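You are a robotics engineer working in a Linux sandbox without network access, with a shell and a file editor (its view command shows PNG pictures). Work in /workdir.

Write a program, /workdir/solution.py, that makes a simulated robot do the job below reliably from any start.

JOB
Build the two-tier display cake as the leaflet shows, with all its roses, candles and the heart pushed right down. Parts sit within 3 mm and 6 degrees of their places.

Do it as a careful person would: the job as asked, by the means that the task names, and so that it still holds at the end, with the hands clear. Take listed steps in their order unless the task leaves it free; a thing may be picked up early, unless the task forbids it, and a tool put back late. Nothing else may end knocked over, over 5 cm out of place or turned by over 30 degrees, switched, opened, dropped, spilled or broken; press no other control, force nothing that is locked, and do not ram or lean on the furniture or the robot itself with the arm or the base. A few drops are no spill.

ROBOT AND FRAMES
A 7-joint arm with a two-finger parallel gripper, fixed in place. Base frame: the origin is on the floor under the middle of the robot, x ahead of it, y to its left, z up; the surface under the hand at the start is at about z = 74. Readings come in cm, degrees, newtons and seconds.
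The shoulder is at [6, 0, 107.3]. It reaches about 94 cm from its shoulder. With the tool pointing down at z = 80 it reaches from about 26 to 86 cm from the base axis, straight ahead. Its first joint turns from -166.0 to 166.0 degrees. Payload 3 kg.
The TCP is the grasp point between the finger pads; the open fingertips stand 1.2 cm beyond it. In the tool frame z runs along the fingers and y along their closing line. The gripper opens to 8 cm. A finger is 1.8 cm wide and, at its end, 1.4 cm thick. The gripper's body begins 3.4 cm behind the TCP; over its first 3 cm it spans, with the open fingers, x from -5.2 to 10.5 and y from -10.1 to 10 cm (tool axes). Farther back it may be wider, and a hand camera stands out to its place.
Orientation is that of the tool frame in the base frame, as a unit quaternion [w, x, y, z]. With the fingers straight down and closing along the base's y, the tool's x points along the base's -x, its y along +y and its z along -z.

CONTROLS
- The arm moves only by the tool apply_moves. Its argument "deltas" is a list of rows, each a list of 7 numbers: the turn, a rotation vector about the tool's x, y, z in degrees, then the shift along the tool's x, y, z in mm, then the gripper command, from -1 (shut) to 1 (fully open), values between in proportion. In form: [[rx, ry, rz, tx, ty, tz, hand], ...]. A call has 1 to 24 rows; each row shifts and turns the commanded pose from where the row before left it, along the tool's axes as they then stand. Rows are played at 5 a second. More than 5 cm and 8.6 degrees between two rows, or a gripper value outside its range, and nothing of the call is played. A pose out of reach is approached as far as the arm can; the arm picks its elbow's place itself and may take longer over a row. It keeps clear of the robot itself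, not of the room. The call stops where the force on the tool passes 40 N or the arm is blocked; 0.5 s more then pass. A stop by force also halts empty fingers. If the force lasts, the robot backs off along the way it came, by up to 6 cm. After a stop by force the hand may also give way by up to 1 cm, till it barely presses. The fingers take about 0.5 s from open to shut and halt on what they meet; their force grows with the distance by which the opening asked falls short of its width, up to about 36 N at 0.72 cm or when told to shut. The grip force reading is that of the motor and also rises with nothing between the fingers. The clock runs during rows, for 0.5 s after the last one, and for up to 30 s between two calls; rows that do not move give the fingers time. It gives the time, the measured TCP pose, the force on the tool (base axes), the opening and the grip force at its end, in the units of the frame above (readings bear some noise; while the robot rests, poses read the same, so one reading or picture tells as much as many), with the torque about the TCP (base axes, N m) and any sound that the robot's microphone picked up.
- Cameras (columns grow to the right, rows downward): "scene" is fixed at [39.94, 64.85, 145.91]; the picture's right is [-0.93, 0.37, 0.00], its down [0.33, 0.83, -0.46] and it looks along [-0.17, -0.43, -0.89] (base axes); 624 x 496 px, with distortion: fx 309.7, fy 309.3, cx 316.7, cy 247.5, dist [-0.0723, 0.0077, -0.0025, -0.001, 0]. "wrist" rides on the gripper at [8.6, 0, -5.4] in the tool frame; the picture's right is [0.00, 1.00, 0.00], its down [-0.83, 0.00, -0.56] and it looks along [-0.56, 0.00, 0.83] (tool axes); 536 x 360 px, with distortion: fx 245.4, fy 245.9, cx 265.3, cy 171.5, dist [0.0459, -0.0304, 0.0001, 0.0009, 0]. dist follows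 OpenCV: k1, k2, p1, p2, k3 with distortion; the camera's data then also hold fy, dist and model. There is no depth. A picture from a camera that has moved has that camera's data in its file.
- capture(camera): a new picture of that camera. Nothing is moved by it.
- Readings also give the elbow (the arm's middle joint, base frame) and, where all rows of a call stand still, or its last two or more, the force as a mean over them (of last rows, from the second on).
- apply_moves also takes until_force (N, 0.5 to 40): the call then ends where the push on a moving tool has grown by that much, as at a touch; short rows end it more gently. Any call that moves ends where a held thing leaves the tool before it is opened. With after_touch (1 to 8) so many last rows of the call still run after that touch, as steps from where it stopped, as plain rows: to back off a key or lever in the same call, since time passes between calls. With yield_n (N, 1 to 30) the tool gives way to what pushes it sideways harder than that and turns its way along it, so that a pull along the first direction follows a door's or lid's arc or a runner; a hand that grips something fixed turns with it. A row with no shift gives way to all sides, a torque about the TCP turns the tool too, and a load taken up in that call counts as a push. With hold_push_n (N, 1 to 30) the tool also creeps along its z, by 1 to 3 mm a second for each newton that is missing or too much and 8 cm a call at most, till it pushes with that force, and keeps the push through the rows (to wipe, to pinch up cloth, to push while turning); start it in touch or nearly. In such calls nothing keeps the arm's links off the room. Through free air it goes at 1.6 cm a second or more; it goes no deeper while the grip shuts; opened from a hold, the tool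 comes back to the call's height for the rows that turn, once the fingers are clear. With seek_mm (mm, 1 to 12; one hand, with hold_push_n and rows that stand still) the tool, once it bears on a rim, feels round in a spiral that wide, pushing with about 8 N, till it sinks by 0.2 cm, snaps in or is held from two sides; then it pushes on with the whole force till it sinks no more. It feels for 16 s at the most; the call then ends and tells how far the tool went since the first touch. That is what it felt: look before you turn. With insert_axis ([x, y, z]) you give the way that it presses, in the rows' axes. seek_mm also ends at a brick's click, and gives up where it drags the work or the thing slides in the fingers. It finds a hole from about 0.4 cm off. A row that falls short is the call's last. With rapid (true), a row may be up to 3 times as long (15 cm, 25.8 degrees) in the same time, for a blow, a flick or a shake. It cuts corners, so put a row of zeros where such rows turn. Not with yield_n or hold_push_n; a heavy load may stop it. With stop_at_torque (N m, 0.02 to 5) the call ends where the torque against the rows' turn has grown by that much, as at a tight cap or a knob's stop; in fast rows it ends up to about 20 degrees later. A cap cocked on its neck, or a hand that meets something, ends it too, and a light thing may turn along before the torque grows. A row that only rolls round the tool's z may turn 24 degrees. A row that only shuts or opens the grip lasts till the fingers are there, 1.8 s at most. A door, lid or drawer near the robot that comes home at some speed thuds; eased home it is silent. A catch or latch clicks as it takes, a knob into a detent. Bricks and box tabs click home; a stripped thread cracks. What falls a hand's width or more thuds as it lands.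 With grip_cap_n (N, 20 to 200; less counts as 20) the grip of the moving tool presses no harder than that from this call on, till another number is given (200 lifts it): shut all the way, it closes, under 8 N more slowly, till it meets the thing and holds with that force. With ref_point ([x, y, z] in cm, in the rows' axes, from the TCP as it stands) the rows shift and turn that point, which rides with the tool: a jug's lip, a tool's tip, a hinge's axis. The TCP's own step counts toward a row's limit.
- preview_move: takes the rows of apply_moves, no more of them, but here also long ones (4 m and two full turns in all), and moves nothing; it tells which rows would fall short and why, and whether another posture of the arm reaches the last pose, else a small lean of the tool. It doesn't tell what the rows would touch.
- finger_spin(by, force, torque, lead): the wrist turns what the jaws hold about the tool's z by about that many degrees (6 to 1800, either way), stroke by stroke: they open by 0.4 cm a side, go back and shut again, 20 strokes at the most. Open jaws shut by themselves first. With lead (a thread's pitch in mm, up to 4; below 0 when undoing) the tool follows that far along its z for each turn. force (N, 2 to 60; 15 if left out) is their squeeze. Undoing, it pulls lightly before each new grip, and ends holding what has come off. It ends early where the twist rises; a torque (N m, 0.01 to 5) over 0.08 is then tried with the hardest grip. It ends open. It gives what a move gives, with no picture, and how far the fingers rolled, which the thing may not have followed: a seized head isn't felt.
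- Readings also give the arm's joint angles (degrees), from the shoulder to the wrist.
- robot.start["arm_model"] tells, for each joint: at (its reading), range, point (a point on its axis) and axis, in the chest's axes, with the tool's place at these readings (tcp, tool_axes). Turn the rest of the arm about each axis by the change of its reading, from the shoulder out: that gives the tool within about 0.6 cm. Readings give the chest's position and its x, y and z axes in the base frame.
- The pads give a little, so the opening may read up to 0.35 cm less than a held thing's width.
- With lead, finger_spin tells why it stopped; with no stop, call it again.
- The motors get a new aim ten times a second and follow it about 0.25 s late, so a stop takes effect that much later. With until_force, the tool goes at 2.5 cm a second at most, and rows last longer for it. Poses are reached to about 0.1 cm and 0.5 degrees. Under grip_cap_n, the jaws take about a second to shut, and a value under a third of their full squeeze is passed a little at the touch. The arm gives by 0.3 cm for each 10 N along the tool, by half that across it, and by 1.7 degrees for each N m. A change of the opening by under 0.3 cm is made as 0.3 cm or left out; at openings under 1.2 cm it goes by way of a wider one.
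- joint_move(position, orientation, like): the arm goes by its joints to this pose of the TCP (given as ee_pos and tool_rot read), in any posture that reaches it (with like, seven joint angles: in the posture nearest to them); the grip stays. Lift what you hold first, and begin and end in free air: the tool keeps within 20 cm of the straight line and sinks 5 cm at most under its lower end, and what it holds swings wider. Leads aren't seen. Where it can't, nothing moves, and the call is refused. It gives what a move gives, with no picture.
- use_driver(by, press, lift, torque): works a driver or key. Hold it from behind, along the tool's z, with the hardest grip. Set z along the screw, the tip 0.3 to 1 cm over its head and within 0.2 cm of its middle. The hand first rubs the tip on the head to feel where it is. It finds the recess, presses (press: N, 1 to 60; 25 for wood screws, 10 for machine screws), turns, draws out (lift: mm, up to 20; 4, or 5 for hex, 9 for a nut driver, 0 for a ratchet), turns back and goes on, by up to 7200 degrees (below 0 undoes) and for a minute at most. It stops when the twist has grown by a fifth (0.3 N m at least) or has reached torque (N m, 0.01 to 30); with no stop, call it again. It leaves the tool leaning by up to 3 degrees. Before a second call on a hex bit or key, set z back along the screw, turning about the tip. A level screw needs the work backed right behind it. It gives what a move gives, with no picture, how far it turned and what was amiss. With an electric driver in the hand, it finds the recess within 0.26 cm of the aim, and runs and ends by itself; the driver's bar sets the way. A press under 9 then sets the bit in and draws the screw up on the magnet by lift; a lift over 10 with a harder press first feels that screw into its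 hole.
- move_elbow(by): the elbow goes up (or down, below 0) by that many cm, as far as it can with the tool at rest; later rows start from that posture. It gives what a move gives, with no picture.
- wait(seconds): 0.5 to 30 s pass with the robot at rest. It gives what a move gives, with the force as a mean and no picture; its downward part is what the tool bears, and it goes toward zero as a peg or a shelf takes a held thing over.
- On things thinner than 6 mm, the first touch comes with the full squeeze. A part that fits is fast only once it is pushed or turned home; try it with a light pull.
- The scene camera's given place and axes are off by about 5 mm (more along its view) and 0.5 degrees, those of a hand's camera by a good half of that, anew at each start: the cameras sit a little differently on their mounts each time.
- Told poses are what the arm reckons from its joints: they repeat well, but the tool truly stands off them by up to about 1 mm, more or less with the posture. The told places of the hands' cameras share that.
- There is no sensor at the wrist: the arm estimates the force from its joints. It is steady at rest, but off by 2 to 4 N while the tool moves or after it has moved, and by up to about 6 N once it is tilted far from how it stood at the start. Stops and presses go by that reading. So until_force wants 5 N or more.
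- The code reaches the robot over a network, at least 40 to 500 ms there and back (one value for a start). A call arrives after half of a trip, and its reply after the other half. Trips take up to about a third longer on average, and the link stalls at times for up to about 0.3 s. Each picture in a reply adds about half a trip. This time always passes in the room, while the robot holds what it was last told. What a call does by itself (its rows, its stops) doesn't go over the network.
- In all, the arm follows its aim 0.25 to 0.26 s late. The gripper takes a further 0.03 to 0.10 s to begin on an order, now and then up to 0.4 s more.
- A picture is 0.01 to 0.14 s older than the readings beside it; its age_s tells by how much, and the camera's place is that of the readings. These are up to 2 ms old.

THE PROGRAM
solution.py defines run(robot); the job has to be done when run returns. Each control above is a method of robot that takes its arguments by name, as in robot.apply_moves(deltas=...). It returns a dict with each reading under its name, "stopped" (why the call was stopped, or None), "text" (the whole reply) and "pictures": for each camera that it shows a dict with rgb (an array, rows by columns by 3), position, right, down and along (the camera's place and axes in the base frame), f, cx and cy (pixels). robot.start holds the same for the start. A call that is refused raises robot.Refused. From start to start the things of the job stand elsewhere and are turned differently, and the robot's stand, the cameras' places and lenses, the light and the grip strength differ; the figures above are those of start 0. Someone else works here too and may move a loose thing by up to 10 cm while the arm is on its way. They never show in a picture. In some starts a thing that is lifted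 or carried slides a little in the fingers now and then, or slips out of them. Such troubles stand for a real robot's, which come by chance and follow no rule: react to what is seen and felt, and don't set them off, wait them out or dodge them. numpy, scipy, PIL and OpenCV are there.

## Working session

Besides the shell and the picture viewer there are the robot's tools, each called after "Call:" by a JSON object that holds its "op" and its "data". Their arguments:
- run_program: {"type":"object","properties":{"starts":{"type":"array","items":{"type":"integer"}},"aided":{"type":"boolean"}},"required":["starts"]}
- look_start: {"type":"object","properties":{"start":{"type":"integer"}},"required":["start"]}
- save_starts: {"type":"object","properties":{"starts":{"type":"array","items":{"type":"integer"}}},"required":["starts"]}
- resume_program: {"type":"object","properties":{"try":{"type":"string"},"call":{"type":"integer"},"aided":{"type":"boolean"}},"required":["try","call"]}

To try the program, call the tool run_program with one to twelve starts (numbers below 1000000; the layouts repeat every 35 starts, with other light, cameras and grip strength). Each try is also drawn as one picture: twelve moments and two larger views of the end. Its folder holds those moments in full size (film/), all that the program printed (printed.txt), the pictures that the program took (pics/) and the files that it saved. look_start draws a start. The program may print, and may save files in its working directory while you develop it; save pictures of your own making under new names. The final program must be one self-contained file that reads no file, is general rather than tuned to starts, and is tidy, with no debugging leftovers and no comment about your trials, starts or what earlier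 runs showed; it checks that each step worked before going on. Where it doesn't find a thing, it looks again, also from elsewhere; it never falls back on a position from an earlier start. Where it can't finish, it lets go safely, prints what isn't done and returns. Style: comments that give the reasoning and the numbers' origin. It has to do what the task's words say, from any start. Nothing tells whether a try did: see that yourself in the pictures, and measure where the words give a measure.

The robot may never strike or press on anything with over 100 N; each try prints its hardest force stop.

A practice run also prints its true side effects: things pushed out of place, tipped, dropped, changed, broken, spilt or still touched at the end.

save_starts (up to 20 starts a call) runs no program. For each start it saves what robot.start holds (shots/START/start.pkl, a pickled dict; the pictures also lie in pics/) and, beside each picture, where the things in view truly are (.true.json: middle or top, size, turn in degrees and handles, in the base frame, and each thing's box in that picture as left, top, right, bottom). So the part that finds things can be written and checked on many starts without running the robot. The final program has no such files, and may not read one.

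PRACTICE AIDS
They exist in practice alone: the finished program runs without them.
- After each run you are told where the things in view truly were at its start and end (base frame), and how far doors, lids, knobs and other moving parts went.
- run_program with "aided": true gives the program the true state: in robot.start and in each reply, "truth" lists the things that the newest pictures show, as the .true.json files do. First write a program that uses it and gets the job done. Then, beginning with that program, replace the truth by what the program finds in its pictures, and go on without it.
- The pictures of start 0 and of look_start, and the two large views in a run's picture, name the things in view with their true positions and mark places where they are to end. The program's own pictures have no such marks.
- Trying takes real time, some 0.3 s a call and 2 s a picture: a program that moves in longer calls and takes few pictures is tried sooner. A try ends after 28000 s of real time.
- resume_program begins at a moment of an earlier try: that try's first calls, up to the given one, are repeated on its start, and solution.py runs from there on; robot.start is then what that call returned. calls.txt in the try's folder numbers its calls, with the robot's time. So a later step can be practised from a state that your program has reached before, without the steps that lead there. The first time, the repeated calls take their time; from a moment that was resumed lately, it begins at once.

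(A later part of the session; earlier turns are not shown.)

Call:
{"op": "run_program", "data": {"starts": [32,33,34,29,63,58], "aided": true}}

```text
start 32: the program ran to its end; ended at 981 s after 510 calls; force stops 0; side effects: none; picture: runs/042_start32/film.png
truly, at the start (base frame, cm): cake pillar middle [32.7, 12.5, 75.1], turned -142.0 degrees; sugar rose middle [60.9, -17.2, 76.7], turned -88.0 degrees; cake pillar middle [41.7, 0.0, 75.1], turned 136.0 degrees; sugar rose middle [61.1, -22.4, 76.7], turned -88.0 degrees; cake pillar middle [57.7, 36.9, 75.1], turned 90.0 degrees; sugar rose middle [61.3, -27.6, 76.7], turned -88.0 degrees; cake pillar middle [41.1, 29.3, 75.1], turned -12.0 degrees; sugar rose middle [66.1, -17.0, 76.7], turned -88.0 degrees; separator plate middle [74.5, 34.4, 77.6], turned -87.0 degrees; top tier middle [68.8, 19.8, 76.7], turned -88.0 degrees; heart topper middle [38.0, -30.4, 74.6], turned -53.0 degrees; cake candle middle [66.3, -22.2, 78.9], turned -88.0 degrees; cake candle middle [66.5, -27.4, 78.9], turned -88.0 degrees; cake candle middle [71.3, -16.8, 78.9], turned -88.0 degrees; cake candle middle [71.5, -21.9, 78.9], turned -88.0 degrees; display cake middle [58.6, 2.0, 78.1], turned -90.0 degrees
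truly, at the end (base frame, cm): cake pillar middle [63.9, 8.0, 83.9], turned -80.0 degrees; cake pillar middle [55.3, 6.1, 83.9], turned 54.0 degrees; sugar rose middle [58.9, 10.3, 81.9], turned 154.0 degrees; sugar rose middle [53.0, 1.1, 81.9], turned -146.0 degrees; cake pillar middle [57.2, -2.5, 83.9], turned 151.0 degrees; sugar rose middle [62.2, -4.8, 81.9], turned -45.0 degrees; separator plate middle [60.5, 2.7, 87.8], turned 102.0 degrees; top tier middle [60.6, 2.7, 90.3], turned -166.0 degrees; heart topper middle [60.6, 2.7, 95.5], turned 103.0 degrees; cake candle middle [58.8, -0.2, 95.0], turned -23.0 degrees; cake candle middle [57.6, 4.5, 95.0], turned 85.0 degrees; cake candle middle [62.4, 5.6, 95.0], turned -174.0 degrees; cake candle middle [63.5, 0.9, 95.0], turned 166.0 degrees; display cake middle [60.5, 2.8, 78.1], turned -78.0 degrees; pillar block middle [49.6, 26.5, 75.5], turned -90.0 degrees; decoration block middle [66.3, -22.2, 75.5], turned -88.0 degrees
The cake is built.
VERDICT ro3 0.09 t0 | pi3 0.03 t0 | pl1 0.08 t0 y-0 | ti1 0.09 t0 y2 | he1 0.08 t0 y1 | ca4 0.13 t0

start 33: the program ran to its end; ended at 1051 s after 583 calls; force stops 0; side effects: none; picture: runs/042_start33/film.png
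truly, at the start (base frame, cm): cake pillar middle [64.3, -0.1, 75.1], turned -61.0 degrees; sugar rose middle [27.7, -41.3, 76.7], turned -135.0 degrees; cake pillar middle [37.1, -15.8, 75.1], turned -29.0 degrees; sugar rose middle [24.0, -45.0, 76.7], turned -135.0 degrees; cake pillar middle [64.4, -27.0, 75.1], turned 166.0 degrees; sugar rose middle [20.3, -48.6, 76.7], turned -135.0 degrees; cake pillar middle [36.2, -29.2, 75.1], turned -110.0 degrees; sugar rose middle [31.3, -45.0, 76.7], turned -135.0 degrees; separator plate middle [76.3, -17.5, 77.6], turned -112.0 degrees; top tier middle [70.1, -36.4, 76.7], turned -135.0 degrees; heart topper middle [40.2, -67.7, 74.6], turned -79.0 degrees; cake candle middle [27.6, -48.6, 78.9], turned -135.0 degrees; cake candle middle [24.0, -52.3, 78.9], turned -135.0 degrees; cake candle middle [35.0, -48.7, 78.9], turned -135.0 degrees; cake candle middle [31.3, -52.3, 78.9], turned -135.0 degrees; decoration block middle [27.6, -48.6, 75.5], turned -135.0 degrees
truly, at the end (base frame, cm): sugar rose middle [55.4, -45.6, 81.9], turned -140.0 degrees; cake pillar middle [49.9, -46.3, 83.9], turned 174.0 degrees; sugar rose middle [55.5, -34.5, 81.9], turned -90.0 degrees; cake pillar middle [50.0, -33.8, 83.9], turned 31.0 degrees; sugar rose middle [44.4, -45.6, 81.9], turned 171.0 degrees; cake pillar middle [43.7, -40.1, 83.9], turned 114.0 degrees; sugar rose middle [44.4, -34.5, 81.9], turned 69.0 degrees; separator plate middle [49.9, -40.1, 87.8], turned 135.0 degrees; top tier middle [49.9, -40.0, 90.3], turned 135.0 degrees; heart topper middle [49.9, -40.1, 95.5], turned 45.0 degrees; cake candle middle [53.3, -40.1, 95.0], turned 130.0 degrees; cake candle middle [49.9, -43.4, 95.0], turned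 79.0 degrees; cake candle middle [46.5, -40.1, 95.0], turned 140.0 degrees; cake candle middle [49.9, -36.6, 95.0], turned 50.0 degrees; display cake middle [49.9, -40.0, 78.1], turned -135.0 degrees; decoration block middle [27.6, -48.8, 75.5], turned -135.0 degrees
The cake is built. | 1x the pillar has been moved.
VERDICT ro4 0.06 t0 | pi3 0.07 t0 | pl1 0.05 t0 y0 | ti1 0.08 t0 y0 | he1 0.05 t0 y0 | ca4 0.07 t0

start 34: the program ran to its end; ended at 692 s after 371 calls; force stops 0; side effects: dc candle2 is still touched; picture: runs/042_start34/film.png
truly, at the start (base frame, cm): cake pillar middle [33.1, 34.2, 75.1], turned -170.0 degrees; sugar rose middle [67.5, 24.7, 76.7], turned -39.0 degrees; cake pillar middle [38.5, 40.1, 75.1], turned 56.0 degrees; sugar rose middle [71.5, 21.4, 76.7], turned -39.0 degrees; cake pillar middle [45.4, 61.5, 75.1], turned -72.0 degrees; sugar rose middle [75.6, 18.1, 76.7], turned -39.0 degrees; cake pillar middle [26.2, 43.9, 75.1], turned 26.0 degrees; sugar rose middle [70.8, 28.7, 76.7], turned -39.0 degrees; separator plate middle [39.1, 76.7, 77.6], turned -28.0 degrees; top tier middle [53.5, 67.6, 76.7], turned -43.0 degrees; heart topper middle [80.0, 40.1, 74.6], turned 90.0 degrees; cake candle middle [74.8, 25.4, 78.9], turned -39.0 degrees; cake candle middle [78.9, 22.1, 78.9], turned -39.0 degrees; cake candle middle [74.1, 32.7, 78.9], turned -39.0 degrees; cake candle middle [78.1, 29.4, 78.9], turned -39.0 degrees
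truly, at the end (base frame, cm): cake pillar middle [51.4, 46.3, 83.9], turned 104.0 degrees; sugar rose middle [63.2, 40.9, 81.9], turned 167.0 degrees; sugar rose middle [52.1, 51.8, 81.9], turned 156.0 degrees; cake pillar middle [57.6, 52.6, 83.9], turned 89.0 degrees; sugar rose middle [52.2, 40.8, 81.9], turned 5.0 degrees; separator plate middle [57.7, 46.3, 87.8], turned 45.0 degrees; top tier middle [57.8, 46.4, 90.3], turned -44.0 degrees; heart topper middle [80.0, 40.1, 74.6], turned 90.0 degrees; cake candle middle [74.8, 25.4, 78.9], turned -39.0 degrees; cake candle middle [78.9, 22.1, 78.9], turned -39.0 degrees; cake candle middle [74.0, 32.8, 84.0], turned -39.0 degrees; cake candle middle [78.1, 29.4, 78.9], turned -39.0 degrees; decoration block middle [74.8, 25.4, 75.5], turned -39.0 degrees; display cake middle [57.7, 46.4, 78.1], turned -45.0 degrees; leaflet middle [79.1, 66.2, 87.3], turned -45.0 degrees
CRASH ['File "solution.py", line 2215, in rake', 'File "solution.py", line 2244, in plan_push'] ValueError: list.remove(x): x not in list

start 29: the program ran to its end; ended at 1026 s after 549 calls; force stops 0; side effects: none; picture: runs/042_start29/film.png
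truly, at the start (base frame, cm): cake pillar middle [40.8, 29.6, 75.1], turned -98.0 degrees; sugar rose middle [56.5, -14.9, 76.7], turned -101.0 degrees; cake pillar middle [38.9, 20.1, 75.1], turned 164.0 degrees; sugar rose middle [55.5, -20.0, 76.7], turned -101.0 degrees; cake pillar middle [59.2, 20.1, 75.1], turned 10.0 degrees; sugar rose middle [54.5, -25.1, 76.7], turned -101.0 degrees; cake pillar middle [53.4, 19.8, 75.1], turned 0.0 degrees; sugar rose middle [61.6, -15.9, 76.7], turned -101.0 degrees; separator plate middle [64.3, 32.1, 77.6], turned -87.0 degrees; top tier middle [70.3, 18.8, 76.7], turned -90.0 degrees; heart topper middle [36.6, -24.8, 74.6], turned -102.0 degrees; cake candle middle [60.6, -21.0, 78.9], turned -101.0 degrees; cake candle middle [59.6, -26.1, 78.9], turned -101.0 degrees; cake candle middle [66.7, -16.9, 78.9], turned -101.0 degrees; cake candle middle [65.7, -22.0, 78.9], turned -101.0 degrees; decoration block middle [60.6, -21.0, 75.5], turned -101.0 degrees
truly, at the end (base frame, cm): cake pillar middle [63.0, -2.4, 83.9], turned -137.0 degrees; sugar rose middle [58.6, -5.8, 81.9], turned 129.0 degrees; cake pillar middle [54.3, -2.4, 83.9], turned 141.0 degrees; sugar rose middle [50.8, 2.0, 81.9], turned 129.0 degrees; cake pillar middle [54.2, 6.4, 83.9], turned 40.0 degrees; separator plate middle [58.7, 2.0, 87.8], turned -179.0 degrees; top tier middle [58.6, 2.0, 90.3], turned -179.0 degrees; heart topper middle [58.7, 2.0, 95.5], turned -89.0 degrees; cake candle middle [56.2, 4.4, 95.0], turned 108.0 degrees; cake candle middle [61.0, 4.4, 95.0], turned -180.0 degrees; cake candle middle [56.2, -0.4, 95.0], turned -171.0 degrees; cake candle middle [61.0, -0.4, 95.0], turned 89.0 degrees; display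 cake middle [58.6, 2.0, 78.1], turned -90.0 degrees; pillar block middle [46.5, 27.0, 75.5], turned -105.0 degrees; decoration block middle [60.6, -21.0, 75.5], turned -101.0 degrees
The cake is built. | 1x the bar has been moved.
VERDICT ro2 0.03 t0 | pi3 0.07 t0 | pl1 0.09 t0 y1 | ti1 0.05 t0 y1 | he1 0.09 t0 y1 | ca4 0.02 t0

start 63: the program ran to its end; ended at 908 s after 509 calls; force stops 0; side effects: none; picture: runs/042_start63/film.png
truly, at the start (base frame, cm): cake pillar middle [35.3, 20.5, 75.1], turned 169.0 degrees; sugar rose middle [43.2, -23.1, 76.7], turned -87.0 degrees; cake pillar middle [49.8, 35.6, 75.1], turned -88.0 degrees; sugar rose middle [43.4, -28.3, 76.7], turned -87.0 degrees; cake pillar middle [58.3, 13.6, 75.1], turned -130.0 degrees; sugar rose middle [43.7, -33.5, 76.7], turned -87.0 degrees; cake pillar middle [39.6, 32.7, 75.1], turned 131.0 degrees; sugar rose middle [48.4, -22.9, 76.7], turned -87.0 degrees; separator plate middle [60.6, 29.5, 77.6], turned -66.0 degrees; top tier middle [70.3, 13.8, 76.7], turned -90.0 degrees; heart topper middle [63.5, -36.0, 74.6], turned 139.0 degrees; cake candle middle [48.6, -28.1, 78.9], turned -87.0 degrees; cake candle middle [48.9, -33.3, 78.9], turned -87.0 degrees; cake candle middle [53.6, -22.6, 78.9], turned -87.0 degrees; cake candle middle [53.8, -27.8, 78.9], turned -87.0 degrees; pillar block middle [39.0, 16.2, 75.5], turned -103.0 degrees
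truly, at the end (base frame, cm): cake pillar middle [54.2, 1.3, 83.9], turned -27.0 degrees; sugar rose middle [50.8, -3.0, 81.9], turned 133.0 degrees; cake pillar middle [54.2, -7.4, 83.9], turned 149.0 degrees; sugar rose middle [58.6, 4.7, 81.9], turned 43.0 degrees; cake pillar middle [63.0, -7.4, 83.9], turned -131.0 degrees; sugar rose middle [58.6, -10.8, 81.9], turned -67.0 degrees; separator plate middle [58.7, -3.1, 87.8], turned -90.0 degrees; top tier middle [58.7, -3.1, 90.3], turned 180.0 degrees; heart topper middle [58.7, -3.0, 95.5], turned -90.0 degrees; cake candle middle [56.3, -0.6, 95.0], turned 143.0 degrees; cake candle middle [61.1, -0.6, 95.0], turned -57.0 degrees; cake candle middle [61.1, -5.5, 95.0], turned 114.0 degrees; cake candle middle [56.3, -5.5, 95.0], turned -8.0 degrees; display cake middle [58.6, -3.0, 78.1], turned -90.0 degrees; pillar block middle [39.0, 16.2, 75.5], turned -103.0 degrees; decoration block middle [48.6, -28.1, 75.5], turned -87.0 degrees
The cake is built.
VERDICT ro3 0.08 t0 | pi3 0.06 t0 | pl1 0.12 t0 y-0 | ti1 0.13 t0 y-0 | he1 0.10 t0 y-0 | ca4 0.13 t0

start 58: the program ran to its end; ended at 1504 s after 727 calls; force stops 0; side effects: none; picture: runs/042_start58/film.png
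truly, at the start (base frame, cm): cake pillar middle [40.7, 37.5, 75.1], turned -99.0 degrees; sugar rose middle [50.6, -12.2, 76.7], turned -76.0 degrees; cake pillar middle [47.0, 45.1, 75.1], turned 133.0 degrees; sugar rose middle [51.8, -17.2, 76.7], turned -76.0 degrees; cake pillar middle [78.8, 8.6, 75.4], turned 115.0 degrees; sugar rose middle [53.1, -22.3, 76.7], turned -76.0 degrees; cake pillar middle [44.4, 22.5, 75.1], turned 54.0 degrees; sugar rose middle [55.6, -10.9, 76.7], turned -76.0 degrees; separator plate middle [69.9, 40.1, 77.6], turned -66.0 degrees; top tier middle [75.3, 23.8, 76.7], turned -90.0 degrees; heart topper middle [78.1, -7.4, 74.6], turned -138.0 degrees; cake candle middle [56.9, -16.0, 78.9], turned -76.0 degrees; cake candle middle [58.2, -21.0, 78.9], turned -76.0 degrees; cake candle middle [60.6, -9.6, 78.9], turned -76.0 degrees; cake candle middle [61.9, -14.7, 78.9], turned -76.0 degrees; pillar block middle [54.6, 31.5, 75.5], turned -90.0 degrees
truly, at the end (base frame, cm): cake pillar middle [68.1, 2.7, 83.9], turned -121.0 degrees; sugar rose middle [71.4, 7.1, 81.9], turned 126.0 degrees; sugar rose middle [63.8, -0.8, 81.9], turned -124.0 degrees; cake pillar middle [59.3, 11.4, 83.9], turned 133.0 degrees; sugar rose middle [63.6, 14.8, 81.9], turned -65.0 degrees; cake pillar middle [59.4, 2.6, 83.9], turned 147.0 degrees; sugar rose middle [55.9, 7.0, 81.9], turned 125.0 degrees; separator plate middle [63.8, 7.0, 87.8], turned -180.0 degrees; top tier middle [63.8, 6.9, 90.3], turned -180.0 degrees; heart topper middle [63.8, 6.9, 95.5], turned 89.0 degrees; cake candle middle [61.4, 9.3, 95.0], turned -105.0 degrees; cake candle middle [61.4, 4.5, 95.0], turned -175.0 degrees; cake candle middle [66.2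, 9.3, 95.0], turned -165.0 degrees; cake candle middle [66.2, 4.5, 95.0], turned -180.0 degrees; display cake middle [63.7, 7.0, 78.1], turned -90.0 degrees; decoration block middle [56.9, -16.0, 75.5], turned -76.0 degrees
The cake is built. | 1x the bar has been moved.
VERDICT ro4 0.10 t0 | pi3 0.06 t0 | pl1 0.11 t0 y-1 | ti1 0.17 t0 y-1 | he1 0.17 t0 y-2 | ca4 0.20 t0
```

```bash
cd /workdir && ls dev && wc -l dev/*.py && cat dev/p7*.py
```

```text
base0.py
build.sh
dbg.py
dl.py
kin0.py
lay.py
p1.py
p2.py
p3.py
p4.py
p5.py
p6.py
p7.py
t0.py
t1.py
t2.py
t3.py
x1.py
x2.py
x3.py
x4.py
x5.py
x6.py
x7.py
x8.py
x_collect.py
x_common.py
x_m.py
x_t.py
    54 dev/base0.py
    63 dev/dbg.py
    14 dev/dl.py
    45 dev/kin0.py
    15 dev/lay.py
   295 dev/p1.py
   260 dev/p2.py
   131 dev/p3.py
   358 dev/p4.py
   237 dev/p5.py
   445 dev/p6.py
   836 dev/p7.py
     6 dev/t0.py
     8 dev/t1.py
    18 dev/t2.py
    29 dev/t3.py
    26 dev/x1.py
    44 dev/x2.py
    52 dev/x3.py
    36 dev/x4.py
    58 dev/x5.py
    50 dev/x6.py
    32 dev/x7.py
    24 dev/x8.py
    50 dev/x_collect.py
    61 dev/x_common.py
     1 dev/x_m.py
     4 dev/x_t.py
  3252 total


# --------------------------------------------------------------------------------------
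# Ways to hold the parts
# --------------------------------------------------------------------------------------

PAD = np.array([0.0, 0.0, 0.35])  # the middle of the finger pads, in the tool's frame

# opening: of the fingers before and after; widths: what the opening reads with the part held;
# squeeze: newtons; depth: from the mouth of its hole (or the top of pegs or ring) to its seat;
# spin: the turn after which it fits again.
Handling = namedtuple("Handling", "opening widths squeeze depth spin")
HANDLING = {"rose": Handling(3.6, (1.5, 2.8), 25, 2.4, 10),
            "pillar": Handling(3.2, (0.4, 2.3), 200, 2.45, 10),
            "plate": Handling(3.8, (0.12, 2.8), 200, 0.9, 90),
            "tier": Handling(5.56, (4.4, 5.45), 20, 0.8, 90),
            "heart": Handling(2.4, (0.22, 0.75), 200, 2.4, 180),
            "candle": Handling(2.3, (0.8, 1.35), 25, 2.45, 10)}
# For the spiked parts: how far from the tip the pads sit, and the angles between the fingers
# and the spike, the handiest first. Parts that lie are taken aslant and stood up by the wrist.
SPIKED = {"rose": [(3.5, 0)] + [(3.85, lean) for lean in (14, 28, 42, 56)],
          "pillar": [(5.0, 50), (5.0, 42), (5.1, 57), (5.35, 64), (5.35, 72), (5.0, 34)],
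          "heart": [(4.7, 55), (4.6, 47), (4.8, 63), (4.9, 72)],
          "candle": [(6.85, lean) for lean in (0, 12, 24, 36, 48, 60)]}
# Where else they can be held, just to move them: the distance from the tip and the thickness.
WAISTS = {"rose": [(3.4, 2.6)],
          "pillar": [(4.95, 1.7), (2.75, 2.2), (7.2, 2.2), (1.3, 1.0), (8.45, 0.8)],
          "heart": [(4.7, 0.5), (8.5, 3.5), (1.2, 0.5)],
          "candle": [(5.5, 1.1), (7.7, 1.1), (3.0, 1.5)]}


# How they are pushed where they lie: the distance of the centre of mass from the tip, and the
# places for the stick (from the tip, off the axis) with the angle of the push to the axis.
PUSHES = {"rose": (3.3, [(3.3, 1.55, 90), (4.4, 0, 180), (2.2, 0.65, 0)]),
          "pillar": (4.6, [(4.6, 1.1, 90), (1.3, 0.75, 90), (7.2, 1.35, 90), (2.2, 0.92, 0),
                           (7.72, 0.85, 180)]),
          "heart": (7.3, [(6.2, 0.47, 90), (8.67, 2.0, 90), (3.6, 0.47, 90), (6.5, 0.65, 0),
                          (9.5, 0, 180)]),
          "candle": (5.4, [(5.4, 0.8, 90), (7.9, 0.8, 90), (2.35, 0.65, 0)])}


def pose_for(goal, held):
    """Where the tool must be for a thing, given in the tool's frame, to be at `goal`."""
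    R = goal.R @ held.R.T
    return goal.p - R @ held.p, R


def spiked_grips(part, height, lean, side):
    """Tool poses round a spiked part, with the fingers closing about level across it."""
    grips, axis = [], part.axis
    surface = max(TABLE, part.corners[:, 2].min() - 0.05)
    fingers = finger_points(HANDLING[part.kind].opening)
    for around in range(0, 360, 9):
        out = frame(axis, UP if abs(axis[2]) < 0.95 else None) @ heading(around)
        y, z = side * np.cross(axis, out), turn(np.cross(axis, out), lean) @ -axis
        if abs(y[2]) > 0.33 or z[2] > -0.45:
            continue
        R = np.column_stack([np.cross(y, z), y, z])
        p = part.point(UP * height) - R @ PAD
        # Over the table the hand rises until its fingertips are free; the pads reach 0.85 down.
        way = unit(UP - y * y[2])
        lift = max(0, surface + 0.14 - (fingers @ R[2] + p[2]).min()) / way[2]
        if lift < 0.85:
            grips.append((lift + 8 * abs(y[2]), p + way * lift, R))
    return grips


def level_grips(point, across, opening, floor, reach, cost):
    """Tool poses that close along `across` at a point, leaning either way over the table.

    The fingertips reach `reach` cm past the point, but stay above the height `floor`.
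    """
    grips = []
    for side in (1, -1):
        for lean in range(-24, 61, 6):
            R = frame(-UP, side * np.cross(across, UP)) @ turn([0, 1, 0], lean)
            p = point - R[:, 2] * (1.2 - reach)
            lift = max(0, floor + 0.14 - (finger_points(opening) @ R[2] + p[2]).min())
            grips.append((cost + abs(lean) / 40 + lift, p + UP * lift, R))
    return grips


def odd_grips(part):
    """Grips, as (opening, poses), that serve only to move a spiked part somewhere else."""
    height, opening = SPIKED[part.kind][0][0], HANDLING[part.kind].opening
    yield opening, [(cost + abs(lean - 90) / 60, p, R) for lean in range(30, 160, 12)
                    for side in (1, -1) for cost, p, R in spiked_grips(part, height, lean, side)]
    if abs(part.axis[2]) > 0.6:
        return
    floor = max(TABLE, part.corners[:, 2].min() - 0.05)
    along = unit(level(part.axis))
    across = np.cross(UP, along)
    if part.kind == "pillar":
        # Lengthwise, by the collars' outer faces, the fingertips just short of spike and peg.
        yield 6.2, level_grips(part.point(UP * 4.96), along, 6.2, floor, -0.62, 2)
    if part.kind == "heart":
        # Slantwise across the blade, from one straight edge to the other lobe.
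        for side in (1, -1):
            middle = part.point(UP * 8.2) + 0.4 * side * across
            yield 4.4, level_grips(middle, unit(along + side * across), 4.4, floor, 0.85, 2)
    # Off its middle or askew: the part swings into line as the fingers close.
    for skew in (0, 10, -10, 20, -20, 30, -30, 45, -45, 60, -60):
        for rank, (height, thickness) in enumerate(WAISTS[part.kind]):
            askew = np.radians(abs(skew))
            opening = (thickness + 1.0 + 1.8 * np.sin(askew)) / np.cos(askew)
            if opening < 7:
                yield opening, level_grips(part.point(UP * height), turn(UP, skew) @ across, opening,
                                           floor, 0.55, abs(skew) / 12 + 0.4 * rank)


def slanted(out, axis, side, slope, lean):
    """Tool axes that close along a radius, `slope` degrees downhill outward, leaning sideways."""
    y = side * turn(np.cross(axis, out), slope) @ out
    z = turn(y, lean) @ frame(y, -axis)[:, 0]
    return np.column_stack([np.cross(y, z), y, z])


def rim_grips(plate):
    """The plate is clamped, between two holes, from inside its ring to its outer edge.

    The line from the ring's top (radius 5.17, 1.2 high) to the edge's foot slopes by 25 degrees.
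    """
    return [(abs(lean) / 28, plate.point(UP * 0.6) + 6.33 * out - 0.7 * R[:, 2], R)
            for out in AXES @ plate.R.T for side in (1, -1) for lean in (0, 14, -14, 28, -28)
            for R in [slanted(out, plate.axis, side, 25, lean)]]


def ring_grips(plate):
    """Flat on the table, it can only be pinched by the thin wall of its ring, best squarely."""
    return [(2 + abs(lean) / 4 + slope / 8,
             plate.point(UP * (PLATE_FLOOR + 0.1 - (finger_points(2) @ R.T @ plate.axis).min()))
             + 5.33 * out, R)
            for out in AXES @ plate.R.T for side in (1, -1) for lean in (0, 14, -14, 28, -28)
            for slope in (0, 6) for R in [slanted(out, plate.axis, side, slope, lean)]]


def tier_grips(tier):
    """The tier, 10 cm across, is too wide for the hand: it is pinched from hole to side.

    The corner of one fingertip sits in the mouth of the centre hole; the other finger closes
    on the side wall, 21 degrees down from there. It holds where it meets the wall in line
    with the holes' pattern or halfway between.
    """
    grips = []
    for around in range(0, 360, 45):
        for side in (1, -1):
            out = tier.R @ heading(around + 3 * side)
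            for lean in (44, 38, 51):
                R = slanted(out, tier.axis, side, 21, lean)
                corner = [-0.85, -side * HANDLING["tier"].opening / 2, 1.15]
                grips.append((abs(lean - 44) / 7, tier.point(UP * TIER_HEIGHT) - R @ corner, R))
    return grips


def pushes(part, solids):
    """Straight pushes with a thin stick on a part that lies: (start, stroke, the part then).

    The stick starts 1 cm off. The point that it pushes follows it, and the part turns about that
    point like any body that slides with its weight borne some 2.8 cm from its centre.
    """
    centre, contacts = PUSHES[part.kind]
    along = heading(azimuth(part.axis))
    least = min(gap(part.corners, solids) - 0.05, 0.4)
    for (height, off, bearing), side in product(contacts, (1, -1)):
        contact = at_height(part.point(UP * height) + side * off * np.cross(UP, along), TABLE + 0.3)
        way, moved = turn(UP, -side * bearing) @ along, part
        if gap(np.array([contact - way]), solids) < 0.55:
            continue
        for length in np.arange(0.5, 7.1, 0.5):
            point = contact + way * (length - 0.5)
            lever = level(point - moved.point(UP * centre))
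            by = np.degrees(0.5 * np.cross(lever, way)[2] / (2.8 ** 2 + lever @ lever))
            moved = moved.moved(0.5 * way, turn(UP, by), point)
            if gap(moved.corners, solids) < least or angle_of(moved.R @ part.R.T) > 36:
                break
            if length in (1.5, 3, 5, 7):
                yield contact - way, way * (length + 1), moved


def overreach(point):
    """How far a place lies beyond the 72 cm within which the hand can lean every way."""
    return max(0, np.linalg.norm(level(point - SHOULDER)) - 72)


def at_most(length, vector):
    return vector * min(1, length / (np.linalg.norm(vector) + 1e-9))


def centred(held):
    """A spiked part as the closing fingers leave it: its axis midway between the pads."""
    if abs(held.axis[1]) > 0.95:
        return held
    pivot = held.p - held.axis * held.p[1] / held.axis[1] if abs(held.axis[1]) > 0.15 \
        else held.p + held.axis * ((PAD - held.p) @ held.axis)
    return held.moved(-pivot * [0, 1, 0], swing(held.axis, held.axis * [1, 0, 1]), pivot)


def slipped(part, view, axes, pad):
    """The best fit of a part that may have slid between the pads, or turned about them.

    Along the camera's line of sight all slips look alike, so the likeliest is preferred: a
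    small one, and downward.
    """
    x, y, z = axes.T
    if part.kind in SPIKED:
        along = unit(part.axis - y * (part.axis @ y))
        slack = np.array([0.1, 0.05, 0.2, 1, 3, 1.5])
        slides = [by * along for by in (0, -0.45, 0.45, -0.9, 0.9, -1.4, -1.9)]
        slides += [by * np.cross(y, along) for by in (0.4, -0.4)]
        turns = [turn(y, by) for by in (0, 10, -10)]
    else:
        # The plate is clamped at its edge, and sags.
        slack = np.array([0.2, 0.1, 0.2, 3, 3, 1])
        slides = [0 * z, 0.4 * z]
        turns = [turn(x, sag) @ turn(y, by) for sag in (0, 7, -7, 15, -15) for by in (0, 9, -9)]
    slips = list(product(slides, turns)) + [(0, turn(y, by)) for by in (20, -20, 32, -32, 45, -45)]
    fits = [Fit(part.moved(slide, R, pad), [view], slack, (), WIDE, axes, pad) for slide, R in slips]

    def worth(fit):
        slide = fit.thing.point(part.R.T @ (pad - part.p)) - pad
        return (fit.support + 0.2 * fit.contrast - angle_between(fit.thing.axis, part.axis) / 120
                - 0.4 * np.linalg.norm(level(slide)) - 0.05 * abs(slide[2]))

    return max(fits, key=worth)


# --------------------------------------------------------------------------------------
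# The job
# --------------------------------------------------------------------------------------

# A pick and a placing that cost more than this together lean far or pass very close to
# something: it is safer to lay the part down elsewhere first.
AWKWARD = 9.0
# Likewise, a part that can only be taken at more than this cost is first raked out into the open.
HEMMED_IN = 5.0


class Job:
    def __init__(self, robot):
        self.arm, self.scene = Arm(robot), Scene()
        self.pilot = Pilot(self.arm, self.scene)
        self.eyes = Eyes(self.arm, self.pilot, self.scene)
        self.troubles = (Setback, robot.Refused)
        self.calibrated = self.surveyed = False
        self.station = None  # where the hand is about to work
        self.astray = None  # a part that fell or was laid down, as it was last known
        self.failures = 0  # to put the held part in its place
        self.hemmed_in = []  # the places of parts for whose sake a candle was borrowed

    # ---- where things go ----------------------------------------------------------------

    def borrowed(self, kind):
        """A candle in the hand before its turn was in the way or is a rake: it goes back."""
        return kind == "candle" and not self.scene.mounted("heart")

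    def seat(self, kind):
        """The place of the next part of a kind. Far holes come first, while they are free."""
        scene, cake = self.scene, self.scene.cake
        if self.borrowed(kind):
            sites = [site for block in scene.lying_about("block") for site in block.point(BLOCK_SITES)]
            others = [solid for thing in scene.loose if thing.kind != "block" for solid in thing.solids]
            free = [site for site in sites if gap(site[None] + 3 * UP, others) > 2.5]
            free.sort(key=lambda site: 2 * overreach(site) - dist(site, self.hemmed_in[-1]))
            return Thing(kind, free[0]) if free else None
        if kind == "plate":
            height = CAKE_HEIGHT - HANDLING["pillar"].depth + PILLAR_SHOULDER
            return Thing(kind, cake.point(UP * height), cake.R)
        if kind == "tier":
            # Its ring leaves it 1.7 mm of play, of which 1 mm makes up for a plate off centre.
            floor = scene.mounted("plate")[0].point(UP * PLATE_FLOOR)
            return Thing(kind, floor + at_most(0.1, level(cake.p - floor)), cake.R)
        base = cake if kind in ("rose", "pillar") else scene.mounted("tier")[0]
        holes = {"rose": ROSE_HOLES, "pillar": PILLAR_HOLES, "heart": TIER_HOLES[:1],
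                 "candle": TIER_HOLES[1:]}[kind] + UP * HOLES[base.kind][0]
        free = [hole for hole in holes if all(np.linalg.norm(level(base.point(hole) - part.p)) > 1
                                              for part in scene.mounted(kind))]
        mouth = base.point(max(free, key=lambda hole: hole @ base.R.T @ cake.R @ [0.3, 1, 0]))
        return Thing(kind, mouth - UP * HANDLING[kind].depth, cake.R)

    def pull(self, seat):
        """How far a spike, on its way into the light tier, is to draw that toward its ideal place.
< truncated lines 341-601 >
...oduct(range(0, 360, 15), (0, 9, -9, 18, -18, 27), (0, 14, -14)):
            R = frame(-UP, heading(around)) @ turn([0, 1, 0], lean) @ turn([1, 0, 0], roll)
            # A leaning spike meets the part, at the height of its axis, off its own tip.
            slant = level(R @ held.axis) * (part.middle[2] - start[2])
            poses.append((abs(lean) / 12 + abs(roll) / 8, start - slant - R @ held.p, R))
        return self.pilot.choose(poses, 2 * SHAPES["candle"][0].radius, [part], 4.0, stroke)

    # ---- putting ------------------------------------------------------------------------

    def let_go(self, part):
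        """Opens the fingers and draws them clear: the heart's blade bars the way up."""
        arm = self.arm
        arm.set_opening(max(HANDLING[part.kind].opening, arm.width + 1.1))
        self.scene.held = None
        if part.kind == "heart" and part.axis[2] > 0.7:
            arm.shift(-3.5 * arm.R[:, 2], pace=0.8)
        else:
            arm.shift(5 * UP, pace=1.0)

    def resting_places(self, kind):
        """Where a part could be laid down, the roomiest and handiest first, as (cost, part)."""
        scene, rest = self.scene, RESTS[kind][0][0]
        solids, places = scene.solids(), []
        if kind == "plate":
            places = [(0, Thing(kind, riser.p + rest.p)) for riser in scene.lying_about("riser")]
            rest = RESTS[kind][1][0]
        size = np.ptp(rest.corners, axis=0).max()
        for spot in (scene.cake.p + heading(a) * r for a in range(0, 360, 15) for r in (19, 24, 29)):
            outward = level(spot - SHOULDER)
            free = gap(spot[None] + UP, solids, 14) - size / 2
            if free > 2 and 34 < np.linalg.norm(outward) < 70:
                # Best with its spike pointing away from the robot, as the hand then leans.
                for by in range(-120, 121, 30) if kind in SPIKED else [0]:
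                    R = turn(UP, azimuth(outward) + by - azimuth(-rest.axis))
                    places.append((1 + abs(by) / 45 + (14 - size / 2 - free) / 3,
                                   rest.moved(spot - level(rest.middle), R, level(rest.middle))))
        return sorted(places, key=lambda place: place[0])

    def laying(self, rest):
        """The best station from which the held part is laid down, about like `rest`."""
        held = self.scene.held
        opening = max(HANDLING[held.kind].opening, self.arm.width + 1.1)
        points = np.vstack([held.corners, finger_points(opening)])
        if held.kind in SPIKED:
            leans = [frame(-UP) @ turn([0, 1, 0], by) for by in range(-60, 61, 4)]
            axes = [turn(UP, azimuth(rest.axis) - azimuth(lean @ held.axis)) @ lean for lean in leans]
        else:
            axes = [turn(UP, by) @ swing(held.axis, UP) for by in range(0, 360, 15)]
        risers = [riser for riser in self.scene.lying_about("riser")
                  if np.linalg.norm(level(riser.p - rest.p)) < 1]
        poses = []
        for R in axes:
            p = rest.middle - R @ held.middle
            p[2] = max(p[2] * bool(risers), TABLE + 0.1 - (points @ R[2]).min())
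            poses.append((angle_between(R @ held.axis, rest.axis) / 4, p, R))
        return self.pilot.choose(poses, opening, risers, 6.0)

    def set_down(self):
        """Lays the held part where it can be taken up again with a grip that puts it in place."""
        arm, held = self.arm, self.scene.held
        best, station = np.inf, None
        for prior, rest in self.resting_places(held.kind)[:120:2]:
            option = prior < best - 3 and self.laying(rest)
            if option:
                cost = prior + option.cost + min(self.plan(rest)[0], 30)
                if cost < best:
                    best, station = cost, option
        if not station:
            raise Setback("there is no room to lay the %s down" % held.kind)
        self.approach(station)
        arm.must(arm.glide(station.p + 1.5 * UP, station.R, pace=1.0))
        if not arm.feel(-2.5 * UP, pace=0.12):
            raise Setback("the table is not felt")
        arm.shift(0.1 * UP, pace=0.1)
        part = held.moved(arm.p, arm.R)
        log("  set down", self.scene.cake.R.T @ (part.middle - self.scene.cake.p), "tilt %.0f" % angle_between(part.axis, UP), "cost %.1f" % best)  #DBG
        self.astray, self.station = part, None
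        self.let_go(part)

    def lower(self, seat, offset):
        """Lowers the held part at its seat until it bears; returns how high it then is."""
        arm, depth = self.arm, HANDLING[seat.kind].depth
        p, R = pose_for(seat, self.scene.held)
        above = p + offset + UP * (depth + 0.7)
        arm.must(arm.glide(above, R, pace=0.5, until_force=12))
        arm.settle(above, R)
        pull = self.pull(seat)
        touched = ((pull.any() and arm.feel(pull - UP * (depth + 0.2), pace=0.12))
                   or arm.feel(UP * (p[2] - 1 - arm.p[2]), pace=0.12))
        high = arm.p[2] - p[2]
        if touched and seat.kind in SPIKED and high < depth - 0.35:
            # The spike is in its bore, where it may rub: a firm push takes it right down.
            arm.feel(-UP * (max(high, 0) + 0.8), force=13, pace=0.12)
        log("  lowered", offset[:2], touched, "first %.2f" % high, "high %.2f" % (arm.p[2] - p[2]), arm.force, "w %.2f" % arm.width)  #DBG
        if not touched or not self.holding():
            raise Setback("the %s finds no seat" % seat.kind)
        return arm.p[2] - p[2]

    def place(self):
        """Puts the held part in its place and checks that it sits there."""
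        arm, scene, eyes = self.arm, self.scene, self.eyes
        kind = scene.held.kind
        depth = HANDLING[kind].depth
        if self.borrowed(kind):
            for block in scene.lying_about("block"):
                eyes.inspect(block)
        elif kind in SPIKED:
            eyes.locate_stack()
        for _ in range(2):
            station = self.placing(scene.held)
            if not station or self.failures >= 2:
                return self.set_down()
            self.approach(station)
            if not self.holding():
                raise Setback("the %s slipped out" % kind)
            before = scene.held
            self.check_grip(eyes.look())
            if angle_between(before.axis, scene.held.axis) < 5:
                break
        log("  place cost %.1f" % station.cost)  #DBG
        seat = Thing(kind, self.seat(kind).p, station.R @ before.R)
        # Misses are tried along the camera's line of sight first: it judges that way worst.
        ahead = unit(level(arm.R @ (scene.held.p - CAMERA_PLACE)))
        aside = np.cross(UP, ahead)
        step = 0.3 if kind in SPIKED else 0.18
        for count, (a, b) in enumerate(((0, 0), (0, 0), (1, 0), (-1, 0), (0, 1), (0, -1), (2, 0),
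                                        (-2, 0), (1, 1), (-1, 1), (1, -1), (-1, -1))):
            high = self.lower(seat, step * (a * ahead + b * aside))
            if high < (0.65 if kind in SPIKED else 0.3) * depth:
                break
            arm.shift(0.7 * UP, pace=0.35)
            if count == 0:
                # On the hole's chamfer a tip stops up to 0.45 below the top, which tells nothing.
                sunk = 0 if -0.45 < high - depth < 0.1 else high - depth
                self.check_grip(eyes.look(), sunk if kind in SPIKED else None)
                if angle_between(seat.axis, arm.R @ scene.held.axis) > 6:
                    raise Setback("the %s has turned in the fingers" % kind)
        else:
            raise Setback("the %s does not go in" % kind)
        station = station._replace(p=arm.p, R=arm.R)
        self.let_go(seat)
        self.station = None
        if self.borrowed(kind):
            scene.loose.append(eyes.confirm(seat, [eyes.look()]))
            return
        scene.stack.append(seat)
        for tier in scene.mounted("tier"):
            scene.move_stack(self.pull(seat), first=scene.stack.index(tier))
        if kind == "heart":
            self.square_heart(scene.stack[-1])
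        self.check_seat(scene.stack[-1])
        if len(scene.mounted("candle")) == KIT["candle"]:
            self.centre_tier(station)

    def square_heart(self, seat):
        """Its round stem may have rolled between the fingers, where its blade is out of sight."""
        arm, eyes = self.arm, self.eyes
        p, R = arm.p, arm.R
        for _ in range(3):
            fit = eyes.refit(seat, [eyes.look()], np.array([0.1, 0.1, 0.4, 1.5, 1.5, 6]))
            error = wrap(fit.thing.yaw - seat.yaw)
            log("  heart turn %.1f %.2f" % (error, fit.support), err(seat))  #DBG
            # The picture tells the turn to about a degree.
            if abs(error) < 2 or fit.support < 0.6 or dist(fit.thing.middle, seat.middle) > 0.4:
                return
            arm.must(arm.shift(3.5 * R[:, 2], pace=0.5, until_force=10))
            arm.settle(p + 3.5 * R[:, 2], R)
            arm.squeeze(20)
            back = turn(UP, -np.clip(error, -10, 10))
            arm.glide(seat.p + back @ (arm.p - seat.p), back @ arm.R, turn_pace=2)
            self.let_go(seat)
            arm.must(arm.glide(p, R))

    def centre_tier(self, station):
        """Takes the last candle again, just as it was let go, if it drew the tier off centre."""
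        arm, scene = self.arm, self.scene
        for _ in range(3):
            self.eyes.locate_stack()
            candle = scene.stack[-1]
            pull = self.pull(candle)
            log("  centre", pull, scene.mounted("tier")[0].p - scene.cake.p, err(scene.mounted("tier")[0]), err(scene.cake))  #DBG
            if np.linalg.norm(pull) < 0.13 or np.linalg.norm(level(candle.p - station.p)) > 6:
                return
            self.approach(station)
            arm.must(arm.glide(station.p, station.R, pace=0.5, until_force=10))
            arm.settle(station.p, station.R)
            arm.squeeze(HANDLING["candle"].squeeze)
            arm.shift(pull, pace=0.1)
            station = station._replace(p=arm.p)
            self.let_go(candle)

    def check_seat(self, seat):
        """Looks whether a part that was let go stands in its place, and presses a high one."""
        scene, eyes = self.scene, self.eyes
        slack = np.array([0.1, 0.1, 0.4, 1.5, 1.5, 3] if seat.kind in SPIKED
                         else [0.3, 0.3, 0.3, 2, 2, 5])
        views = [eyes.look()]
        for attempt in range(3):
            fit = eyes.refit(seat, views, slack)
            off, askew = fit.thing.middle - seat.middle, angle_of(fit.thing.R @ seat.R.T)
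            log("  seated %.2f/%.2f/%d" % (fit.support, fit.contrast, fit.count), off, "askew %.1f" % askew, "| seat", err(seat))  #DBG
            # What stands straight at the right height, so near its place, can only be in it.
            if fit.support > 0.6 and -0.35 < off[2] < 0.25 and np.hypot(*off[:2]) < 0.4 and askew < 4.5:
                if seat.kind == "tier":
                    scene.replace(seat, Thing("tier", at_height(fit.thing.middle, seat.p[2]),
                                              turn(UP, fit.thing.yaw)))
                return
            if attempt == 1 and fit.support > 0.6 and off[2] > 0.2 and seat.kind in SPIKED:
                self.press(seat, off[2])
                views = []
            # Seen from a slant, a height shows; two such views also tell it from a shift.
            top = at_height(seat.middle, seat.corners[:, 2].max() - 1)
            views.append(eyes.look_at(top, 16, (45, 55, 35), [view.place for view in views]))
        scene.stack.remove(seat)
        self.astray = seat
        raise Setback("the %s does not sit in its place" % seat.kind)

    def press(self, seat, high):
        """Pushes a part right down with the tips of the shut fingers."""
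        arm = self.arm
        top = at_height(seat.p, seat.corners[:, 2].max() + high)
        poses = [(lean / 15, top + UP * (0.3 - (FINGER @ R[2]).min()), R)
                 for lean in (0, 15) for around in range(0, 360, 15)
                 for R in [frame(-UP, heading(around)) @ turn([0, 1, 0], lean)]]
        station = self.pilot.choose(poses, 0.0, [seat], 4.0)
        if station:
            arm.set_opening(0)
            self.approach(station)
            arm.must(arm.glide(station.p + 0.5 * UP, station.R, pace=1.0))
            arm.feel(-UP * (high + 1.8), force=15, pace=0.12)
            arm.shift(4 * UP, pace=1.0)

    # ---- the whole ----------------------------------------------------------------------

    def recover(self, trouble):
        """Backs off after a setback, and looks anew at whatever may have changed."""
        arm, scene = self.arm, self.scene
        print("Trying again: %s." % trouble)
        log("SETBACK", trouble)  #DBG
        if scene.held and not self.holding():
            self.astray, scene.held = scene.held.moved(arm.p, arm.R), None
        elif self.station:
            self.pilot.shunned.append(self.station)
        self.station = None
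        self.failures += 1
        if not scene.held:
            arm.set_opening(min(arm.width + 0.5, 8))
        if not self.pilot.in_the_open(arm.p, arm.R):
            arm.shift(4 * UP, pace=0.5, until_force=15)
        self.surveyed = self.surveyed and bool(scene.held or self.astray)

    def build(self):
        scene = self.scene
        for kind in LEAFLET_ORDER:
            for _ in range(2 * KIT[kind] + 8):
                if len(scene.mounted(kind)) == KIT[kind]:
                    break
                try:
                    if not self.calibrated:
                        self.eyes.get_bearings()
                        self.calibrated = True
                    if self.astray:
                        part, self.astray = self.astray, None
                        self.eyes.find_again(part)
                    if not self.surveyed:
                        self.eyes.survey()
                        self.surveyed = True
                    if not scene.held:
                        self.fetch(kind)
                    if scene.held:
                        self.place()
                except self.troubles as trouble:
                    self.recover(trouble)
            if len(scene.mounted(kind)) < KIT[kind]:
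                return

    def finish(self):
        """Lets go of what is still held, takes the hand clear and tells what isn't done."""
        scene = self.scene
        try:
            if scene.held:
                self.set_down()
            self.eyes.overview([(0, -15)])
        except self.troubles as trouble:
            print("The hand could not be put away: %s." % trouble)
        undone = ["%d of %d %s" % (KIT[kind] - len(scene.mounted(kind)), KIT[kind], kind)
                  for kind in LEAFLET_ORDER if len(scene.mounted(kind)) < KIT[kind]]
        print("Not in place: %s." % ", ".join(undone) if undone else "The cake is built.")


def run(robot):
    job = Job(robot)
    debug(job, robot)  #DBG
    job.build()
    job.finish()
```

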